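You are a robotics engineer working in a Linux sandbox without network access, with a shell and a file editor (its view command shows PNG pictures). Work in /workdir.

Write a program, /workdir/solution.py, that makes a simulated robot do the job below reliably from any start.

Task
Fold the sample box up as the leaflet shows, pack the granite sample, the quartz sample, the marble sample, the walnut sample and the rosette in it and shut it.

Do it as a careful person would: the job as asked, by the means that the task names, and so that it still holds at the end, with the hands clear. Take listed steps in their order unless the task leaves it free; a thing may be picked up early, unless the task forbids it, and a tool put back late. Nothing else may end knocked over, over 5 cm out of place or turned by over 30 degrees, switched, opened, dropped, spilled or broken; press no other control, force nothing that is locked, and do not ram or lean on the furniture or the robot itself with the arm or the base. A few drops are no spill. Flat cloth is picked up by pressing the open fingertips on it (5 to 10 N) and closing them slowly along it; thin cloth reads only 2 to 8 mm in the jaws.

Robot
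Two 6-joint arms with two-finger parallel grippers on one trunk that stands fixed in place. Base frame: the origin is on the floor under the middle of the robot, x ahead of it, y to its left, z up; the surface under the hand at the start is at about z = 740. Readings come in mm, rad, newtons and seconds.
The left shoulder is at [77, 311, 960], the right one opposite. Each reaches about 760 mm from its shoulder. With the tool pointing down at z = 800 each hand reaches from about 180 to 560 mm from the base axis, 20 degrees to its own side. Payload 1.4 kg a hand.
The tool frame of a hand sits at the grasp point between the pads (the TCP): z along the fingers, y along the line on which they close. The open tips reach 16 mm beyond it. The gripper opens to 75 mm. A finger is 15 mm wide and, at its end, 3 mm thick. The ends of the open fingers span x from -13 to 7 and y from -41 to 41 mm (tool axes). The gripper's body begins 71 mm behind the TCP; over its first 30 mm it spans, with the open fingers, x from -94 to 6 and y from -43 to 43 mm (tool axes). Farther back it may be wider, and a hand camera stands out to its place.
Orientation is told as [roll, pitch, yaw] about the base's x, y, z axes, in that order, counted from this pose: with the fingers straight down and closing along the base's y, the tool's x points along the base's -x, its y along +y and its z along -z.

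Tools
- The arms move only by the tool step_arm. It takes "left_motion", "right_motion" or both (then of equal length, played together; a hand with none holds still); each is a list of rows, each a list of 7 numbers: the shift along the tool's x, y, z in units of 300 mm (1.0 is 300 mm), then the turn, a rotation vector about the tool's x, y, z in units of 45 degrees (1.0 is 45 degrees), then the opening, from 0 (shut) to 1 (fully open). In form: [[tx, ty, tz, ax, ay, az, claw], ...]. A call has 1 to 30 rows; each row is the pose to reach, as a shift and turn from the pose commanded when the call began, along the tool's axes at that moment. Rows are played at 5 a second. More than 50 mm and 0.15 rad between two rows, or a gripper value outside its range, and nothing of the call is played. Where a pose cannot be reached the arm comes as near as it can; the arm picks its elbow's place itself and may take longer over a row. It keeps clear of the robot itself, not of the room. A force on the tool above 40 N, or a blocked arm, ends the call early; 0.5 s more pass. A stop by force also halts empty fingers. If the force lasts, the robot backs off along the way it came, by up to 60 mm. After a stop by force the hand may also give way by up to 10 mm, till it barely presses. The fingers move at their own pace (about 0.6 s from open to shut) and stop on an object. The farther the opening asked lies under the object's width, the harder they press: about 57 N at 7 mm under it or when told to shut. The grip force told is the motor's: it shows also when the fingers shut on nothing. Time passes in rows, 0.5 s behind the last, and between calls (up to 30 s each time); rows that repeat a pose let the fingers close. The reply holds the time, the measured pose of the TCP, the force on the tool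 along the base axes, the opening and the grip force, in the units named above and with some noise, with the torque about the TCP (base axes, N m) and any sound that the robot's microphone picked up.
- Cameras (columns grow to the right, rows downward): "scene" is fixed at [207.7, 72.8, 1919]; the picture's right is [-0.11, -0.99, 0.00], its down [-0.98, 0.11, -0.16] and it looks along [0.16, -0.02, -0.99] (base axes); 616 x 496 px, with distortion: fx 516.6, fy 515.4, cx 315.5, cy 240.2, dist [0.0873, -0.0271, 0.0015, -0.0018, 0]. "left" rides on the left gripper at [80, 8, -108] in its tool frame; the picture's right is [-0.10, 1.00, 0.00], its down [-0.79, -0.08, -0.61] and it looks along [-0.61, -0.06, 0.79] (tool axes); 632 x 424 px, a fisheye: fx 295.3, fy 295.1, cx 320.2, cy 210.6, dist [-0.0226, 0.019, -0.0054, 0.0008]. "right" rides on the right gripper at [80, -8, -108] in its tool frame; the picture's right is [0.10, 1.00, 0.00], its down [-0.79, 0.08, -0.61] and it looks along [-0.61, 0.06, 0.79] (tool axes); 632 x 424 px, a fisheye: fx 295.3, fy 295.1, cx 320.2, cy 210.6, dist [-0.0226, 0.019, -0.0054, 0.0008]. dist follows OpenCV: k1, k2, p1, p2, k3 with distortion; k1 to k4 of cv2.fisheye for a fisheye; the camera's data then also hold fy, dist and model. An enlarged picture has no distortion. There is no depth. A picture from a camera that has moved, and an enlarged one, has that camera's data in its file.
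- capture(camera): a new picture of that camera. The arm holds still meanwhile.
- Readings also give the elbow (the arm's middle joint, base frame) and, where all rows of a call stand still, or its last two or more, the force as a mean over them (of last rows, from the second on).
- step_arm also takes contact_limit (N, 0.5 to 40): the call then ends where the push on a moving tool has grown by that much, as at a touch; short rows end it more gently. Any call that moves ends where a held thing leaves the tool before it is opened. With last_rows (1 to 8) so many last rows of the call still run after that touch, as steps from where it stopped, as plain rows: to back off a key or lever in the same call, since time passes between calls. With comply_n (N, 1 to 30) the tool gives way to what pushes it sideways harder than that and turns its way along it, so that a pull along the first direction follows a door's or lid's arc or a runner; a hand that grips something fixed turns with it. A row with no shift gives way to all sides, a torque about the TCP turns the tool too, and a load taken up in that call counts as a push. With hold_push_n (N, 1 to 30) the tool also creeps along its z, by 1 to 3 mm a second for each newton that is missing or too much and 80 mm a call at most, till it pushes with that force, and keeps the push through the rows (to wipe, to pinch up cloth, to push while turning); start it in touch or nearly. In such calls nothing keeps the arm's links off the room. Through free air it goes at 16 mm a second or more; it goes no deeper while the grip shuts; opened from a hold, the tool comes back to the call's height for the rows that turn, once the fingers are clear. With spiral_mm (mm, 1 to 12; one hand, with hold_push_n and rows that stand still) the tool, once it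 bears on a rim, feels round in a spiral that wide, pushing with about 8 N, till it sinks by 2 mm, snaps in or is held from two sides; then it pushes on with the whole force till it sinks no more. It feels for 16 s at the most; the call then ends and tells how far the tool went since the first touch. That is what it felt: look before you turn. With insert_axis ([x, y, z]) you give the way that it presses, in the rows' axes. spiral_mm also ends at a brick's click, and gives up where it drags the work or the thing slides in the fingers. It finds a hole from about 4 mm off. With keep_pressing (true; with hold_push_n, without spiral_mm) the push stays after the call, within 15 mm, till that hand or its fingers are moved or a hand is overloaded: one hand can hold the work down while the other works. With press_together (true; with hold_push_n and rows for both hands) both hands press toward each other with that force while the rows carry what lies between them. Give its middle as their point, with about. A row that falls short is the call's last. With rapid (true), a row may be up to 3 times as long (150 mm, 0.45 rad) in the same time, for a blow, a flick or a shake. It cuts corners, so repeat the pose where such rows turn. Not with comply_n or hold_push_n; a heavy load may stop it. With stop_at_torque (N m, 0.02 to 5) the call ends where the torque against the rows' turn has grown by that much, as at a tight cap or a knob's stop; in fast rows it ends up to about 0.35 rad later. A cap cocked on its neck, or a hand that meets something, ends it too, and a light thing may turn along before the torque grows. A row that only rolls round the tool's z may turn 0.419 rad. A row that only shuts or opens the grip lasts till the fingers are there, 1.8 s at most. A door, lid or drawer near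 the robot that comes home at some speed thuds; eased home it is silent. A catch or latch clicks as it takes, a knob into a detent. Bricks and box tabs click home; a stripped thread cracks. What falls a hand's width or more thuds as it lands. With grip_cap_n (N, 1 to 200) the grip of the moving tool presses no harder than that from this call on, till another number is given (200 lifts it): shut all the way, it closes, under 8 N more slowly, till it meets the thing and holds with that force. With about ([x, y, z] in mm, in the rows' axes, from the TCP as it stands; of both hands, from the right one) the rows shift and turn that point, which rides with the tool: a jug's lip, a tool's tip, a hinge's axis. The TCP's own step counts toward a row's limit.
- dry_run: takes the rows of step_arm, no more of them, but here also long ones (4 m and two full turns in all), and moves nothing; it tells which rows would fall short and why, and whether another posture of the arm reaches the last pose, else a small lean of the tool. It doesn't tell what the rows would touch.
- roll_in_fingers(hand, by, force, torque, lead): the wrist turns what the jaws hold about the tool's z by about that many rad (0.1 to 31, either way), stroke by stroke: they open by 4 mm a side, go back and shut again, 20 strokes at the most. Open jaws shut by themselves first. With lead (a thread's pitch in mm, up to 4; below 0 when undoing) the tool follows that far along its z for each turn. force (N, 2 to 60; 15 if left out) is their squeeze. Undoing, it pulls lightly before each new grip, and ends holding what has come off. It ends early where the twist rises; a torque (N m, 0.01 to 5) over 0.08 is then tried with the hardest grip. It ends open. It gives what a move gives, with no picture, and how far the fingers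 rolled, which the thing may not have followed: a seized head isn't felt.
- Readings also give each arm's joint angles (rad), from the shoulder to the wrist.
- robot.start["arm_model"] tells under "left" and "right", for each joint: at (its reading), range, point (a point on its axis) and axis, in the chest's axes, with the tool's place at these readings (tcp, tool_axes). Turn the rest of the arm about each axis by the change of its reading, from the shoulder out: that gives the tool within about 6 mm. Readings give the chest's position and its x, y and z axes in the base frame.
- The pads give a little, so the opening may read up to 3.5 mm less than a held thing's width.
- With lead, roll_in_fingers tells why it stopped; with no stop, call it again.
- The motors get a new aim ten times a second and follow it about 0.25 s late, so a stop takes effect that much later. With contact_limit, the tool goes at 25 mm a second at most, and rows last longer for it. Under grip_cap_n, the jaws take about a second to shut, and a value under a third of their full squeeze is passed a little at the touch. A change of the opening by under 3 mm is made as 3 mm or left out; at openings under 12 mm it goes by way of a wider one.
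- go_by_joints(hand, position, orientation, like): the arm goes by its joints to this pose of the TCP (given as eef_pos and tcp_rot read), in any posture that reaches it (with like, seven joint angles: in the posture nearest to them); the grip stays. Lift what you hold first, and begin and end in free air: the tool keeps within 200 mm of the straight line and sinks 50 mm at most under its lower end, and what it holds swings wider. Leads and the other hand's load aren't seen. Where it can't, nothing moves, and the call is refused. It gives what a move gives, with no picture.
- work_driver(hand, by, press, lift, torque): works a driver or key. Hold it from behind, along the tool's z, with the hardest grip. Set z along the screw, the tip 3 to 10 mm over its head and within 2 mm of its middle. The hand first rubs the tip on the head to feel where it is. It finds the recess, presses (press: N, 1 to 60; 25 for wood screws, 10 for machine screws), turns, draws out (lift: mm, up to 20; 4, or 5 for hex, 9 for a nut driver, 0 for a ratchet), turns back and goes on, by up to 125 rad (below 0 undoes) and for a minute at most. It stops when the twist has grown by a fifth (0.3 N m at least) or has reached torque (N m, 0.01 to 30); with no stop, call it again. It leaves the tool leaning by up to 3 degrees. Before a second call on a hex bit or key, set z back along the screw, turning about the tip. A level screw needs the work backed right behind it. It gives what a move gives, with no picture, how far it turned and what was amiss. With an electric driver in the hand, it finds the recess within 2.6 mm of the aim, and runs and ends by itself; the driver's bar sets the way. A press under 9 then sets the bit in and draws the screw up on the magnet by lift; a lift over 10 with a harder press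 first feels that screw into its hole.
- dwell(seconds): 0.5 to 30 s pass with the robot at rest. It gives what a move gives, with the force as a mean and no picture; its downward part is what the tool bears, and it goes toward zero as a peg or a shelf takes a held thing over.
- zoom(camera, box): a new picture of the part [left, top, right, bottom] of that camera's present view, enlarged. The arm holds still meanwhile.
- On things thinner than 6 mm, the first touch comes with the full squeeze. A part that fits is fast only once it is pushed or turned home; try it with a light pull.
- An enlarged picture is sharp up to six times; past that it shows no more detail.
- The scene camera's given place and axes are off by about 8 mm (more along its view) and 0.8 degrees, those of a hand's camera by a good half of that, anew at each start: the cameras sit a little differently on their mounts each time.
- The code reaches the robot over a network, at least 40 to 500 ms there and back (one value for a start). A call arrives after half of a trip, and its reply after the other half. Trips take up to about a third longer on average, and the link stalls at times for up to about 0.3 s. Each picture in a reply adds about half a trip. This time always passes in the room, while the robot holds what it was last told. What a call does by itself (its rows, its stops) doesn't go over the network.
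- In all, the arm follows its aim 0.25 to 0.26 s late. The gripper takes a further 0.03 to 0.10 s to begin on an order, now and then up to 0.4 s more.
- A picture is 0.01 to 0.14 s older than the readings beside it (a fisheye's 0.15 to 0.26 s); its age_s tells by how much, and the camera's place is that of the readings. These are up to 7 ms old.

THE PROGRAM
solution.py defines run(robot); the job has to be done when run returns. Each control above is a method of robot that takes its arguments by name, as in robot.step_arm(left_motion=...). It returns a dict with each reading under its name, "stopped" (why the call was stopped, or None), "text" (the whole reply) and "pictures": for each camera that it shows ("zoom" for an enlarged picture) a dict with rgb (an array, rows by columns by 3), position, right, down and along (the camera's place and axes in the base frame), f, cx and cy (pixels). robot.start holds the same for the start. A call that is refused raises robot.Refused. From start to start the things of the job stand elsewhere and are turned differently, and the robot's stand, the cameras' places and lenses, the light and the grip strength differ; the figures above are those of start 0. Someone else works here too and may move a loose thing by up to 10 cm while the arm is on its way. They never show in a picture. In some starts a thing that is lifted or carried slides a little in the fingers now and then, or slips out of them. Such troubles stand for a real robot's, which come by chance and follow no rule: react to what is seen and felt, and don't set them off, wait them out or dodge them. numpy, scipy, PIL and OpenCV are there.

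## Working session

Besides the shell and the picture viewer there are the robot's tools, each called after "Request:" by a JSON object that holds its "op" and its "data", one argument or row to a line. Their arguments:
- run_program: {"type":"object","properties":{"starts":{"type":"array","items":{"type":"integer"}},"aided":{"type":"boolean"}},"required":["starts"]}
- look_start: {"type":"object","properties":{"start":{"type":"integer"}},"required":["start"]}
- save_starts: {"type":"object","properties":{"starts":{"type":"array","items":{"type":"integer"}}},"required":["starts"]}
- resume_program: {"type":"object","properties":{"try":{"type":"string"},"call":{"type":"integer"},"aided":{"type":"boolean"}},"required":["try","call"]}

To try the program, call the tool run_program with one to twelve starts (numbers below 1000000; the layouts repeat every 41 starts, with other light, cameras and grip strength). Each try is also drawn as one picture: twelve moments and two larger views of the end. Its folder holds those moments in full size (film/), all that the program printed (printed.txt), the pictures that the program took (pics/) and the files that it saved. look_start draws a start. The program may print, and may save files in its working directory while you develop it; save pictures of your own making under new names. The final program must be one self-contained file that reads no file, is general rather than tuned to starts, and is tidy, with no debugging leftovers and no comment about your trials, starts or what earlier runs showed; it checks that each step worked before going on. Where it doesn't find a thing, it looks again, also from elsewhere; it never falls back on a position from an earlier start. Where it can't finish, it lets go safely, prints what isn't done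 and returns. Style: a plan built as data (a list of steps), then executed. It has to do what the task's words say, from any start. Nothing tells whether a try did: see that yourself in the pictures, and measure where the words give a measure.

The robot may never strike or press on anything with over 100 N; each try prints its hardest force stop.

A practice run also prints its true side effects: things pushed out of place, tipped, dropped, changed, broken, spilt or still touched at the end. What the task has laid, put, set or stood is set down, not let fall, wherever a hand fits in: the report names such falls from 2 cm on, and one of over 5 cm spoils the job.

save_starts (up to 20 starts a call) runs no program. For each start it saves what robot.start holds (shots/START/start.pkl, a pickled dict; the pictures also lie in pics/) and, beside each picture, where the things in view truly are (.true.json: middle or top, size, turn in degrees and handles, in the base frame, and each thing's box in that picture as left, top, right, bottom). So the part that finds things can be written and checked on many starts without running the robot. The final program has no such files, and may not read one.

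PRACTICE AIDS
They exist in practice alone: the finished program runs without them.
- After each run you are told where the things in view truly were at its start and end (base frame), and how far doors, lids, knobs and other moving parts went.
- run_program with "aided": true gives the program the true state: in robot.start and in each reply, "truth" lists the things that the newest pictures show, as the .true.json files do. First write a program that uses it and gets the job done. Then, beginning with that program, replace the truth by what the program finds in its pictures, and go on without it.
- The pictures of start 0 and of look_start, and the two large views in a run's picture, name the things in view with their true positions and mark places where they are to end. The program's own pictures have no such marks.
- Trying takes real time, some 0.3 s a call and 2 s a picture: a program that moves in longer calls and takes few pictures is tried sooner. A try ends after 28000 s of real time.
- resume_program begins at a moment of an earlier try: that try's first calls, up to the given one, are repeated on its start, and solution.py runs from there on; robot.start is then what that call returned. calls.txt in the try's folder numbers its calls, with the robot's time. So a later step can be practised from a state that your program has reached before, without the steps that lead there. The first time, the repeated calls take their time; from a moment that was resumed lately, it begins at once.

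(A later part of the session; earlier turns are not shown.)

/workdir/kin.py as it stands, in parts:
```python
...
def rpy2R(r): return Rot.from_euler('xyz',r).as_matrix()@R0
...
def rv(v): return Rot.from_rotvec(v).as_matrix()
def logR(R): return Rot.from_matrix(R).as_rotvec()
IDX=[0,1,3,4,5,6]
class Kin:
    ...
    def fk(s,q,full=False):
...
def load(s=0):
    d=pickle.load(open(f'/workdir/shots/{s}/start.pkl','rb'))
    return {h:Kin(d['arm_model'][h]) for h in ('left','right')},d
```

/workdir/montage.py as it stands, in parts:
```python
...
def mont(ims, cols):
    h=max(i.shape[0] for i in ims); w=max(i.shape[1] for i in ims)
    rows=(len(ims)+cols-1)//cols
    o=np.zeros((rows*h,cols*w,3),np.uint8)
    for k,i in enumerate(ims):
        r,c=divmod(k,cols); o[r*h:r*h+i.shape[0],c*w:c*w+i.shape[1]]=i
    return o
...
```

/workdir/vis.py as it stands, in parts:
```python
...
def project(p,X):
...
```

Request:
{"op": "run_program", "data": {
  "starts": [39,32],
  "aided": true
}}

```text
start 39: the program ran to its end; ended at 151 s after 163 calls; force stops 0; side effects: none; picture: runs/007_start39/film.png
truly, at the start (base frame, mm): sample box middle [420.0, -113.0, 741.0], turned -165.0 degrees; granite sample middle [377.0, 186.0, 750.0], turned 70.0 degrees; sample box inside top [420.0, -114.0, 743.0], turned -165.0 degrees; quartz sample middle [477.0, 130.0, 750.0], turned -102.0 degrees; marble sample middle [259.0, 308.0, 750.0], turned 135.0 degrees; walnut sample middle [607.0, 226.0, 749.0], turned -94.0 degrees; rosette middle [506.0, 245.0, 750.0], turned -142.0 degrees; sample box right front ear middle [275.0, -39.0, 741.0], turned to -0.0 degrees (shut 90.0, open 0.0); sample box inner wall middle [378.0, 47.0, 741.0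], turned to -0.0 degrees (shut 90.0, open 0.0); sample box right side middle [301.0, -143.0, 741.0], turned to 0.0 degrees (shut 90.0, open 0.0); sample box front wall middle [393.0, -9.0, 741.0], turned to -0.0 degrees (shut 90.0, open 0.0); sample box wall top middle [386.0, 19.0, 741.0], turned to -0.0 degrees (shut 90.0, open 0.0); sample box left front ear middle [511.0, 22.0, 741.0], turned to -0.0 degrees (shut 90.0, open 0.0); sample box right back ear middle [328.0, -246.0, 741.0], turned to 0.0 degrees (shut 90.0, open 0.0); sample box back wall middle [447.0, -216.0, 741.0], turned to -0.0 degrees (shut 90.0, open 0.0); sample box left side middle [538.0, -82.0, 741.0], turned to 0.0 degrees (shut 90.0, open 0.0)
truly, at the end (base frame, mm): sample box middle [420.0, -113.0, 741.0], turned -165.0 degrees; granite sample middle [377.0, 186.0, 750.0], turned 70.0 degrees; sample box inside top [420.0, -114.0, 743.0], turned -165.0 degrees; quartz sample middle [477.0, 130.0, 750.0], turned -102.0 degrees; marble sample middle [259.0, 308.0, 750.0], turned 135.0 degrees; walnut sample middle [607.0, 226.0, 749.0], turned -94.0 degrees; rosette middle [506.0, 245.0, 750.0], turned -142.0 degrees; sample box right lid wing middle [365.0, -346.0, 741.0], turned to 0.0 degrees (shut 90.0, open 0.0); sample box right back ear middle [328.0, -246.0, 741.0], turned to 0.0 degrees (shut 90.0, open 0.0); sample box lid flap middle [497.0, -409.0, 741.0], turned to 0.0 degrees (shut 90.0, open 0.0); sample box lid middle [472.0, -315.0, 741.0], turned to 0.0 degrees (shut 90.0, open 0.0)
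truly, parts that move: sample box right front ear turns from 90 (shut) to 0 (open) degrees: -0 at the start, -0 to -0 on the way, -0 at the end; sample box inner wall turns from 90 (shut) to 0 (open) degrees: -0 at the start, -0 to -0 on the way, -0 at the end; sample box right side turns from 90 (shut) to 0 (open) degrees: 0 at the start, 0 to 0 on the way, 0 at the end; sample box front wall turns from 90 (shut) to 0 (open) degrees: -0 at the start, -0 to -0 on the way, -0 at the end; sample box wall top turns from 90 (shut) to 0 (open) degrees: -0 at the start, -0 to -0 on the way, -0 at the end; sample box left front ear turns from 90 (shut) to 0 (open) degrees: -0 at the start, -0 to -0 on the way, -0 at the end; sample box right back ear turns from 90 (shut) to 0 (open) degrees: 0 at the start, 0 to 0 on the way, 0 at the end; sample box back wall turns from 90 (shut) to 0 (open) degrees: -0 at the start, -0 to -0 on the way, -0 at the end
dict_keys(['stopped', 'text', 'taken', 'truth', 'pictures'])

start 32: the program ran to its end; ended at 142 s after 163 calls; force stops 0; side effects: none; picture: runs/007_start32/film.png
truly, at the start (base frame, mm): sample box middle [471.0, -106.0, 741.0], turned -175.0 degrees; granite sample middle [292.0, 125.0, 750.0], turned -60.0 degrees; sample box inside top [471.0, -108.0, 743.0], turned -175.0 degrees; quartz sample middle [527.0, 145.0, 750.0], turned -101.0 degrees; marble sample middle [615.0, 224.0, 750.0], turned -26.0 degrees; walnut sample middle [423.0, 176.0, 749.0], turned 54.0 degrees; rosette middle [412.0, 330.0, 750.0], turned -46.0 degrees; sample box right side middle [349.0, -116.0, 741.0], turned to 0.0 degrees (shut 90.0, open 0.0); sample box right front ear middle [340.0, -9.0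, 741.0], turned to -0.0 degrees (shut 90.0, open 0.0); sample box right back ear middle [358.0, -222.0, 741.0], turned to 0.0 degrees (shut 90.0, open 0.0); sample box front wall middle [462.0, 1.0, 741.0], turned to -0.0 degrees (shut 90.0, open 0.0); sample box wall top middle [460.0, 30.0, 741.0], turned to -0.0 degrees (shut 90.0, open 0.0); sample box back wall middle [480.0, -213.0, 741.0], turned to -0.0 degrees (shut 90.0, open 0.0); sample box inner wall middle [457.0, 58.0, 741.0], turned to -0.0 degrees (shut 90.0, open 0.0); sample box right lid wing middle [377.0, -327.0, 741.0], turned to 0.0 degrees (shut 90.0, open 0.0); sample box lid middle [488.0, -314.0, 741.0], turned to 0.0 degrees (shut 90.0, open 0.0)
truly, at the end (base frame, mm): sample box middle [471.0, -106.0, 742.0], turned -175.0 degrees; granite sample middle [292.0, 125.0, 750.0], turned -60.0 degrees; sample box inside top [472.0, -108.0, 743.0], turned -175.0 degrees; quartz sample middle [527.0, 145.0, 750.0], turned -101.0 degrees; marble sample middle [615.0, 224.0, 750.0], turned -26.0 degrees; walnut sample middle [423.0, 176.0, 749.0], turned 54.0 degrees; rosette middle [412.0, 330.0, 750.0], turned -46.0 degrees; sample box right lid wing middle [378.0, -328.0, 742.0], turned to 0.0 degrees (shut 90.0, open 0.0); sample box lid flap middle [497.0, -412.0, 741.0], turned to 0.0 degrees (shut 90.0, open 0.0); sample box right back ear middle [359.0, -223.0, 742.0], turned to 0.0 degrees (shut 90.0, open 0.0); sample box lid middle [489.0, -315.0, 742.0], turned to -0.0 degrees (shut 90.0, open 0.0)
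truly, parts that move: sample box right side turns from 90 (shut) to 0 (open) degrees: 0 at the start, 0 to 0 on the way, 0 at the end; sample box right front ear turns from 90 (shut) to 0 (open) degrees: -0 at the start, -0 to -0 on the way, 0 at the end; sample box right back ear turns from 90 (shut) to 0 (open) degrees: 0 at the start, 0 to 0 on the way, 0 at the end; sample box front wall turns from 90 (shut) to 0 (open) degrees: -0 at the start, -0 to -0 on the way, 0 at the end; sample box wall top turns from 90 (shut) to 0 (open) degrees: -0 at the start, -0 to -0 on the way, -0 at the end; sample box back wall turns from 90 (shut) to 0 (open) degrees: -0 at the start, -0 to -0 on the way, 0 at the end; sample box inner wall turns from 90 (shut) to 0 (open) degrees: -0 at the start, -0 to -0 on the way, -0 at the end; sample box right lid wing turns from 90 (shut) to 0 (open) degrees: 0 at the start, 0 to 0 on the way, 0 at the end
dict_keys(['stopped', 'text', 'taken', 'truth', 'pictures'])
```

```bash
cd /workdir; cat > blank.py <<'EOF'
import numpy as np
HALF=[(36.5,-188.6),(37.7,-191.5),(68.9,-191.5),(70.7,-188.6),(90.7,-188.6),(94.2,-133.8),(97.6,-133.6),(97.4,-79.3),(100.2,-79.3),(100.2,-138),(135.8,-138),(145.8,-118),(146,-79.2),(147.8,-79.2),
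(147.8,79.2),(146,79.2),(145.8,118),(135.8,138),(100.2,138),(100.2,79.2),(97.2,79.2),(97,134),(93,134),(92.9,140),(100.8,141.7),(110.7,148.4),(119,157.9),(127.9,171.5),(135.3,187.5),(135.3,263.7),(93.2,279.7),(93,287),(87.7,287),(75.7,330)]
OUT=np.array(HALF+[(-x,y) for x,y in HALF[::-1]])
SLOTS=[np.array([(s*34.7,-77.4),(s*34.7,-72.5),(s*71.9,-72.5),(s*71.9,-77.4)])[::s] for s in (1,-1)]
EOF
python3 - <<'EOF'
from vis import *; from kin import *; from montage import mont; from blank import *
st,out=pickle.load(open('runs/007_start39/out.pkl','rb'))
b=[t for t in st['truth'] if t['name']=='sample box'][0]
Rb=rv([0,0,np.radians(b['yaw'])]); X=np.c_[OUT,np.full(len(OUT),2)]@Rb.T+b['centre']
ims=[]
for o in out[1::6]:
    p=o[1]['pictures'][o[0]]; im=p['rgb'].copy()
    for u in project(p,X): cv2.circle(im,tuple(int(a) for a in u),2,(255,0,0),-1)
    ims.append(im)
Image.fromarray(mont(ims,3)).save('tmp/a.png')
np.set_printoptions(precision=3,suppress=True,linewidth=200)
for o in out[1::3]:
    h=o[0]; print(np.array(o[2][h+'_eef_pos'])-o[3],np.array(o[2][h+'_joint angles'])[IDX]-o[5],o[2][h+'_wrist_force'])
EOF
```

```text
[-0.06  -2.717  3.753] [ 0.002 -0.008  0.005 -0.013 -0.    -0.004] [-2.6, 3.4, 0.3]
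[ 2.466  0.198 -1.742] [-0.004  0.008 -0.006 -0.004  0.003  0.005] [1.9, -0.6, 0.3]
[ 2.035 -0.648 -0.68 ] [ 0.001  0.004 -0.003 -0.004  0.005 -0.001] [1.5, -0.2, -0.9]
[-0.717 -0.999  1.766] [ 0.001 -0.006  0.004 -0.004 -0.001 -0.006] [-2.1, 3.1, -1.0]
[ 0.033  0.113 -2.986] [ 0.001  0.006 -0.002  0.003  0.005 -0.002] [0.9, -0.4, -0.3]
[ 0.507  0.829 -3.108] [-0.     0.005  0.    -0.002  0.004 -0.003] [1.6, -1.6, 0.1]
[ 0.944 -0.536  2.378] [-0.002 -0.005 -0.001 -0.    -0.004  0.002] [0.2, -1.2, 0.7]
[-2.138  0.452 -3.926] [ 0.003  0.009 -0.002  0.003 -0.002 -0.001] [-0.9, -0.4, -0.4]
[-0.047  0.68   2.042] [-0.    -0.005  0.004 -0.003  0.004  0.005] [-2.3, 2.8, -1.1]
[ 3.547 -2.923 -3.045] [-0.007  0.003 -0.002 -0.012  0.008  0.005] [1.8, 0.1, 0.1]
[ 0.25  -0.021  1.348] [-0.001 -0.008  0.004 -0.002 -0.006 -0.001] [-0.7, -2.6, 0.4]
[-0.492  1.334  1.315] [ 0.003 -0.007  0.004 -0.004 -0.003  0.003] [-1.6, -1.3, -0.4]
[ 0.009 -0.745 -2.7  ] [-0.003  0.005  0.    -0.001 -0.005  0.002] [2.4, 0.4, 0.2]
[ 0.385 -0.425 -2.378] [-0.001  0.008 -0.004  0.     0.001  0.004] [2.0, 1.2, -0.8]
[-2.443  2.541  2.1  ] [ 0.004 -0.001 -0.005  0.005 -0.008 -0.004] [-1.9, -0.8, 0.8]
[-1.292  1.606  0.474] [ 0.004 -0.004  0.004 -0.004 -0.003  0.002] [-2.8, -1.8, 0.0]
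[ 0.881 -0.624 -2.043] [ 0.002  0.008 -0.008 -0.001  0.006  0.001] [1.5, 0.2, -1.4]
[ 0.24   0.036 -0.673] [-0.004  0.005 -0.006  0.003 -0.007 -0.   ] [2.1, 1.2, 0.5]
```

View /workdir/tmp/a.png

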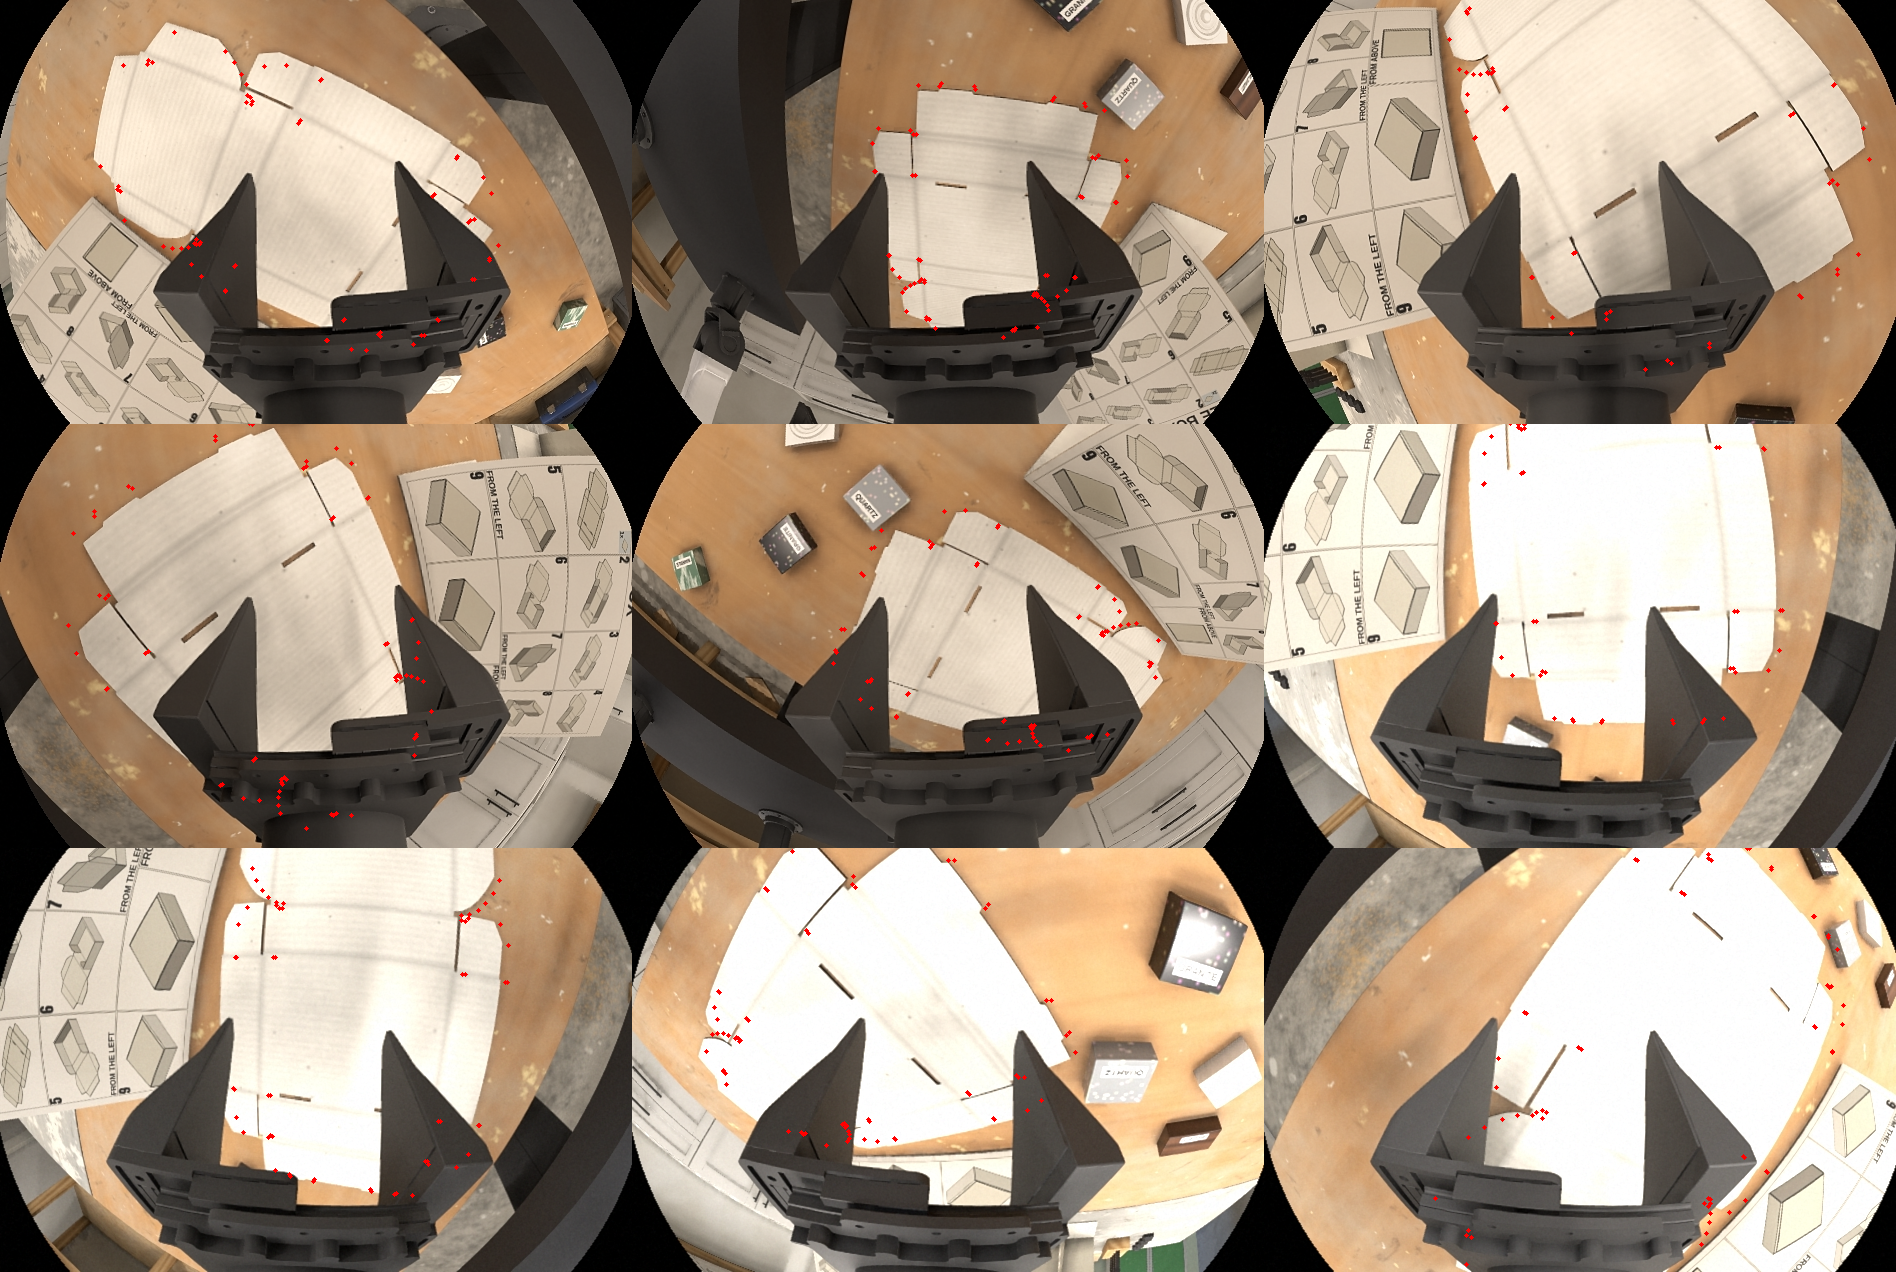

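```bash
cd /workdir; cat > fit.py <<'EOF'
from vis import *; from kin import *; from blank import *
from scipy import ndimage as ndi
def samples(step=5):
    P=[];N=[]
    for poly in [OUT]+SLOTS:
        for a,b in zip(poly,np.roll(poly,-1,0)):
            L=np.linalg.norm(b-a)
            if L<8: continue
            n=max(1,int((L-4)/step)); t=(2+(np.arange(n)+0.5)/n*(L-4))/L
            d=(b-a)/L
            P.append(a+t[:,None]*(b-a)); N.append(np.tile([d[1],-d[0]],(n,1)))
    P=np.concatenate(P);N=np.concatenate(N)
    return np.c_[P,np.full(len(P),3.)],np.c_[N,np.zeros(len(N))]
SP,SN=samples()
THIN=((np.abs(SP[:,0])>96)&(np.abs(SP[:,0])<101)&(np.abs(SP[:,1])<139)&(np.abs(SN[:,0])>0.9))|((np.abs(SP[:,1]+75)<4)&(np.abs(SP[:,0])<73))
def moved(p,x):
    q=dict(p); R=rv(x[3:]); q['position']=p['position']+x[:3]
    for k in ('right','down','along'): q[k]=R@p[k]
    return q
def gmask(p):
    g=p['rgb'].max(2); m=(cv2.GaussianBlur(g,(0,0),1)<105).astype(np.uint8)
    m=cv2.morphologyEx(m,cv2.MORPH_OPEN,np.ones((5,5)))
    return cv2.dilate(m,np.ones((9,9)))>0
def fitcam(p,o,Rb,radii=(30,20,12,8,5,3,3,3)):
    X=SP@Rb.T+o; N=SN@Rb.T; m=gmask(p)
    B=p['rgb'][...,2].astype(np.float32)
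    p=dict(p)
    for r in radii:
        Bs=cv2.GaussianBlur(B,(0,0),max(0.7,r/12))
        u=project(p,X); T=np.cross([0,0,1.],N); t=project(p,X+T)-u; t/=np.linalg.norm(t,axis=1)[:,None]
        n=np.c_[t[:,1],-t[:,0]]; n*=np.sign(((project(p,X+N)-u)*n).sum(1))[:,None]
        s=np.arange(-r-1,r+1.01,0.5); U=u[:,None]+s[None,:,None]*n[:,None]
        v=ndi.map_coordinates(Bs,[U[...,1],U[...,0]],order=1,cval=0); bad=ndi.map_coordinates(m.astype(np.uint8),[U[...,1],U[...,0]],order=0,cval=1)>0
        g=v[:,:-2]-v[:,2:]; g[bad[:,1:-1]]=0
        i=np.clip(g.argmax(1),1,g.shape[1]-2); k=np.arange(len(i)); a,b,c=g[k,i-1],g[k,i],g[k,i+1]
        d=s[1:-1][i]+0.5*np.clip(0.5*(a-c)/(a-2*b+c-1e-6),-1,1)
        ok=(b>8/max(1,r/12))&~bad[:,len(s)//2]&(a>0)&(c>0)
        if r>4: ok&=~THIN
        J=np.stack([((project(moved(p,e),X)-u)*n).sum(1)/np.abs(e).sum() for e in np.diag([.1,.1,.1,1e-3,1e-3,1e-3])],1)
        x=np.zeros(6)
        for it in range(8):
            res=d-J@x; w=ok/(1+(res/max(0.4,r/4/(1+it/3)))**2)**2
            x=np.linalg.solve((J.T*w)@J+np.diag([1e-3]*3+[1e2]*3),(J.T*w)@d)
        p=moved(p,x)
    return p,dict(n=int((w>0.5).sum()),ok=int(ok.sum()),rms=np.sqrt((w*res**2).sum()/w.sum()),u=u+d[:,None]*n,w=w,res=res,H=(J.T*w)@J,n2=n)
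if __name__=='__main__':
    import sys
    np.set_printoptions(precision=1,suppress=True,linewidth=200)
    for run in sys.argv[1:]:
        st,out=pickle.load(open(run+'/out.pkl','rb'))
        b=[t for t in st['truth'] if t['name']=='sample box'][0]
        Rb=rv([0,0,np.radians(b['yaw'])]); o=np.r_[b['centre'][:2],740]
        res=[]
        for k in out[1:]:
            h=k[0];p=k[1]['pictures'][h]; q,i=fitcam(p,o,Rb)
            A=np.c_[p['right'],p['down'],p['along']];B=np.c_[q['right'],q['down'],q['along']]
            dR=B@A.T; tcp=np.array(k[2][h+'_eef_pos']); dt=q['position']+dR@(tcp-p['position'])-tcp
            res.append((h,k[2],p,q,i))
            if len(res)%3==0: print(h,i['n'],i['ok'],round(i['rms'],2),'tcp',dt,'rot',np.degrees(logR(dR)))
        pickle.dump((st,res),open(run+'/fit.pkl','wb'))
EOF
python3 fit.py runs/007_start39 runs/007_start32
```

```text
left 130 192 0.16 tcp [1.3 1.6 7.5] rot [ 1.3  0.1 -0.4]
left 218 256 0.13 tcp [-0.5  4.6  7.2] rot [1.8 1.1 0. ]
left 153 207 0.14 tcp [0.6 9.2 3.9] rot [ 2.3  0.6 -0. ]
left 176 255 0.16 tcp [1.2 6.2 4.8] rot [2.6 0.5 0. ]
left 230 277 0.14 tcp [0.8 6.4 5.7] rot [ 1.8 -0.3  0.2]
left 182 238 0.14 tcp [ 1.2  8.8 -0.4] rot [ 2.9 -0.3  0.6]
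left 94 134 0.16 tcp [3.1 5.9 7.7] rot [1.  0.2 0.2]
left 196 253 0.15 tcp [-0.6  8.2  5.4] rot [ 1.8  0.8 -0.1]
right 174 254 0.18 tcp [ 3.7  4.3 -2.3] rot [1.8 0.1 0.3]
right 130 221 0.19 tcp [-6.9 -3.6 -6. ] rot [ 0.8  1.6 -0.5]
right 150 225 0.17 tcp [ 8.2 -0.6  1.3] rot [ 1.3 -1.1  0.3]
right 143 232 0.18 tcp [3.5 1.1 0.8] rot [ 1.5 -0.2  0.7]
right 153 243 0.18 tcp [ 2.5  4.3 -4.8] rot [2.  0.2 0.4]
right 151 233 0.17 tcp [-0.4  5.4 -1.6] rot [ 2.1  0.1 -0.1]
right 179 266 0.17 tcp [-1.6  4.8  1.7] rot [2.  0.1 0.7]
right 104 178 0.18 tcp [-5.5 -5.9 -6.7] rot [ 0.7  1.7 -0.2]
right 128 197 0.17 tcp [ 6.4  0.2 -2.4] rot [ 1.6 -0.6  0.3]
left 195 277 0.16 tcp [-7.7 -9.5  1.2] rot [-0.4 -2.8 -1.5]
left 122 171 0.17 tcp [-3.1 -8.7 -1.1] rot [-0.3 -2.8 -1.5]
left 140 172 0.13 tcp [-3.9 -7.7 -4.2] rot [ 0.6 -3.8 -1. ]
left 139 217 0.16 tcp [-3.1 -8.  -1.3] rot [ 1.1 -3.5 -0.4]
left 159 235 0.16 tcp [-5.4 -7.6  2.9] rot [-0.  -3.3 -0.4]
left 174 257 0.18 tcp [-7.2 -9.   3.1] rot [ 0.1 -3.1 -0.9]
left 138 220 0.17 tcp [-3.8 -6.5  2.6] rot [-0.1 -3.3 -0.7]
left 224 289 0.15 tcp [-1.6 -8.6 -2. ] rot [ 0.7 -3.4 -0.4]
right 179 229 0.14 tcp [-5.8  4.5  3.9] rot [-0.8 -0.6  1.4]
right 165 232 0.16 tcp [-4.5  3.2  3.9] rot [-0.6 -0.8  1.3]
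right 152 215 0.15 tcp [-1.7 -4.2  6.3] rot [-0.3 -1.1  1.5]
right 74 111 0.17 tcp [-7.5 -4.4  3.8] rot [-1.2 -0.4  1.2]
right 124 160 0.14 tcp [-1.3 -3.7  6.5] rot [-0.4 -0.2  1.2]
right 148 177 0.14 tcp [-3.9  3.5  2.3] rot [-0.2 -0.9  1.2]
right 115 171 0.16 tcp [-0.5 -0.3  6.3] rot [-1.3 -1.   0.7]
right 259 319 0.14 tcp [-2.   0.9  6.3] rot [-1.2 -1.   0.7]
right 207 292 0.16 tcp [-5.1  4.4  4.1] rot [-1.1 -0.8  1.1]
```

```bash
cd /workdir; cat > cal.py <<'EOF'
from fit import *
import sys
from scipy.optimize import least_squares
np.set_printoptions(precision=2,suppress=True,linewidth=200)
def grav(k,q):
    p,R,P,A=k.fk(q,True)
    C=[(P[1]+P[2])/2,(P[2]+P[3])/2,(P[3]+P[4])/2,(P[4]+P[5])/2,p+R@[-40,0,-90]]; M=[1.47,0.98,0.47,0.40,0.7]
    t=np.zeros(6)
    for i in range(1,6):
        for j in range(i-1,5): t[i]+=A[i]@np.cross((C[j]-P[i])/1000,[0,0,-9.81*M[j]])
    return t
def data(run,h):
    st,res=pickle.load(open(run+'/fit.pkl','rb'))
    k=Kin(st['arm_model'][h]); D=[]
    for hh,r,p,q,i in res:
        if hh!=h: continue
        tp=np.array(r[h+'_eef_pos']);tR=rpy2R(r[h+'_tcp_rot']); qq=np.array(r[h+'_joint angles'])[IDX]
        A=np.c_[p['right'],p['down'],p['along']];B=np.c_[q['right'],q['down'],q['along']]
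        H=i['H']; L=np.linalg.cholesky(H+np.eye(6)*1e-6).T
        D.append(dict(q=qq,cp=tR.T@(p['position']-tp),cR=tR.T@A,P=q['position'],B=B,L=L,n=i['n'],g=grav(k,qq),tp=tp,tR=tR))
    return k,D
def run(runname,h,feat,nf,show=False):
    k,D=data(runname,h)
    cp=np.mean([d['cp'] for d in D],0); cR=Rot.from_matrix([d['cR'] for d in D]).mean().as_matrix()
    def f(x,raw=False):
        o=[]
        for j,d in enumerate(D):
            p0,R0_=k.fk(d['q']); p,R=k.fk(d['q']+np.radians(x[:6]+(feat(d,D[j-1])@x[16:] if nf else 0)))
            R=R@R0_.T@d['tR']; p=p+d['tp']-p0
            P=p+R@(cp+x[6:9]);B=R@rv(np.radians(x[9:12]))@cR
            Rz=rv([0,0,np.radians(x[14])]); c=np.array([440,-110,740])
            P=Rz@(P-c)+c+[x[12],x[13],x[15]]; B=Rz@B
            dR=d['B']@B.T
            tcp=P-B@cR.T@cp
            e=np.r_[d['P']+dR@(tcp-P)-tcp,np.degrees(logR(dR))]
            o.append(np.r_[e[:3],e[3:]*3] if not raw else e)
        return np.array(o) if raw else np.r_[np.ravel(o),x[12:16]*[.5,.5,1,2],x[6:9]/10,x[9:12],x[:6]/10,x[16:]/10]
    s=least_squares(f,np.zeros(16+nf),loss='soft_l1')
    E=f(s.x,True); print(runname,h,'rms',E.std(0),'off',s.x[:6],'cam',s.x[6:12],'box',s.x[12:16],'\n    extra',s.x[16:])
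    if show:
        for d,e in zip(D,E):
            p,R,P,A=k.fk(d['q'],True); J=np.r_[np.cross(A,p-P).T*np.pi/180,A.T*3]
            print(d['n'],d['q'],d['g'][1:],e,np.linalg.solve(J.T@J+0.01*np.eye(6),J.T@(e*[1,1,1,3,3,3])))
if __name__=='__main__':
  for r in ('runs/007_start39','runs/007_start32'):
    for h in ('left','right'):
        run(r,h,None,0)
        run(r,h,lambda d,e:np.c_[np.diag(d['g'])[:,1:5],np.diag(np.sign(d['g']))[:,3:6],np.diag(np.sign(d['q']-e['q']))],13)
EOF
python3 cal.py
```

```text
runs/007_start39 left rms [0.73 0.66 0.6  0.16 0.19 0.17] off [-0.32  0.1   0.56  1.34  1.01 -0.34] cam [ 1.59 -0.87 -7.97  0.17 -0.92  0.04] box [ 3.82 -4.66 -0.14 -0.08] 
    extra []
runs/007_start39 left rms [0.53 0.56 0.56 0.15 0.09 0.16] off [-0.31 -0.08 -0.13  1.22  1.01 -0.38] cam [ 1.52 -1.07 -7.39  0.19 -0.77  0.03] box [ 3.42 -4.06 -0.11 -0.  ] 
    extra [ 0.02  0.08  0.5   0.11  0.09  0.1   0.   -0.04 -0.02 -0.   -0.   -0.04 -0.08]
runs/007_start39 right rms [0.79 0.83 0.66 0.17 0.21 0.16] off [-0.7   0.19  0.43 -0.61 -1.34 -0.65] cam [-0.98  4.98  0.61 -0.69 -0.24 -0.09] box [ 0.18 -0.27  0.73 -0.04] 
    extra []
runs/007_start39 right rms [0.45 0.8  0.58 0.14 0.13 0.15] off [-0.69 -0.31  0.3  -0.35 -1.32 -0.58] cam [-1.3   4.96  1.99 -0.69 -0.14 -0.1 ] box [ 0.33 -0.2   0.75 -0.03] 
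    extra [ 0.03  0.01  0.51 -0.22  0.07  0.15 -0.06 -0.01  0.02 -0.04 -0.03  0.01 -0.07]
runs/007_start32 left rms [0.79 0.73 0.87 0.17 0.13 0.21] off [ 1.17  0.35  0.03 -2.4   1.93 -1.54] cam [-0.09 -2.37  1.39 -0.53 -0.17  0.07] box [-4.21  2.19  0.96  0.14] 
    extra []
runs/007_start32 left rms [0.65 0.67 0.64 0.16 0.12 0.2 ] off [ 1.19 -0.36 -0.09 -2.48  1.97 -1.46] cam [-0.24 -2.31  1.84 -0.52 -0.1   0.06] box [-4.44  2.31  0.91 -0.03] 
    extra [ 0.05  0.02  0.2  -0.1   0.02  0.06 -0.08 -0.06  0.04  0.04  0.01 -0.08 -0.02]
runs/007_start32 right rms [0.78 0.8  0.71 0.16 0.19 0.15] off [ 0.26 -0.2   0.61 -0.78  0.79 -0.78] cam [ 3.64  5.73 -5.49  0.27 -0.18 -0.13] box [-0.04 -0.07  0.11  0.23] 
    extra []
runs/007_start32 right rms [0.65 0.68 0.47 0.15 0.09 0.15] off [ 0.27 -0.7   0.29 -0.63  0.83 -0.79] cam [ 3.26  5.73 -4.43  0.21 -0.18 -0.12] box [-0.1  -0.1   0.11  0.15] 
    extra [ 0.04  0.05  0.3  -0.56  0.13  0.07  0.05 -0.02  0.03 -0.02 -0.03 -0.08 -0.03]
```

```bash
cd /workdir
python3 - <<'EOF'
from kin import *
np.set_printoptions(precision=4,suppress=True,linewidth=200)
for r in ('runs/007_start39','runs/007_start32'):
  st,out=pickle.load(open(r+'/out.pkl','rb'))
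  for h in ('left','right'):
    k=Kin(st['arm_model'][h]); E=[];S=[];T=[];prev=None;D=[]
    for o in out[1:]:
        if o[0]!=h: continue
        q=np.array(o[2][h+'_joint angles'])[IDX]
        p,R,P,A=k.fk(q,True); J=np.r_[np.cross(A,p-P).T/1000,A.T]
        D.append(np.r_[p-o[2][h+'_eef_pos'],logR(R@rpy2R(o[2][h+'_tcp_rot']).T)*100])
        if prev is not None:
            E.append(q-o[5]);S.append(np.sign(o[5]-prev));T.append(J.T@np.r_[o[2][h+'_mean force'],o[2][h+'_wrist_torque']])
        prev=o[5]
    E,S,T=map(np.array,(E,S,T))
    d=(E*S).mean(0)
    print(h,'dead',d,'bias',(E-d*S).mean(0),'sd',(E-d*S).std(0),'kp',((E*T).sum(0)/(E*E).sum(0)).round(1),'fk',np.abs(D).max(0).round(2))
print(out[1][2]['text'])
EOF
```

```text
left dead [-0.001  -0.0063 -0.0031 -0.003  -0.0037 -0.0034] bias [-0.0003  0.0015 -0.0003  0.0002 -0.0002 -0.0004] sd [0.002  0.0023 0.0033 0.0031 0.002  0.0022] kp [ 22.6   0.4  65.  -22.7   9.2   6.3] fk [0.61 0.43 0.76 0.22 0.18 0.2 ]
right dead [-0.     -0.0065 -0.0034 -0.0021 -0.0042 -0.0029] bias [-0.0001  0.0008 -0.0015 -0.0005 -0.0003  0.0002] sd [0.0036 0.0024 0.0031 0.0032 0.002  0.0023] kp [ 34.1 -18.1 103.5 -13.1   2.2   2.3] fk [0.57 0.47 0.6  0.19 0.23 0.18]
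left dead [ 0.0001 -0.0059 -0.0024 -0.0013 -0.0041 -0.0025] bias [-0.0001  0.0009 -0.0004 -0.0001  0.0001  0.0001] sd [0.0034 0.0048 0.0063 0.006  0.0031 0.0022] kp [19.9 -2.  37.9 -6.  13.9 11.4] fk [0.74 0.73 0.93 0.25 0.29 0.19]
right dead [-0.0008 -0.0056 -0.004  -0.0029 -0.0036 -0.0028] bias [ 0.0001  0.0002  0.0004 -0.0009  0.0002 -0.0003] sd [0.0019 0.0025 0.0036 0.0033 0.002  0.0027] kp [ 13.1  -7.5  76.3 -44.1   7.1   1.1] fk [0.69 0.5  0.53 0.22 0.19 0.29]
time_s: 6.5
left_eef_pos: [413.7, -70.8, 837.9]
left_tcp_rot: [0.686, 0.231, -1.778]
left_wrist_force: [-0.9, 2.2, 0.7]
left_mean force: [-1.99, 2.94, 0.08]
left_wrist_torque: [-0.03, 0.02, 0.01]
left_gripper_width: 75.1
left_grip_force: 0.1
left_joint angles: [1.059, 0.89, 0.0, 1.344, 0.546, 2.206, -0.922]
left_elbow: [170.0, 104.0, 1125.9]
right_eef_pos: [200.3, -522.0, 999.9]
right_tcp_rot: [-0.011, 0.003, -0.002]
right_wrist_force: [0.0, -1.2, 0.0]
right_mean force: [0.62, -0.41, 0.13]
right_wrist_torque: [-0.06, 0.01, -0.03]
right_gripper_width: 75.1
right_grip_force: 0.0
right_joint angles: [-0.873, 0.059, 0.0, 1.688, 1.391, 1.58, -0.871]
right_elbow: [83.0, -326.9, 1224.0]
chest position: [-0.2, -0.0, 960.1]
chest axes: [[1.0, 0.0, 0.0], [0.0, 1.0, 0.0], [0.0, 0.0, 1.0]]
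```

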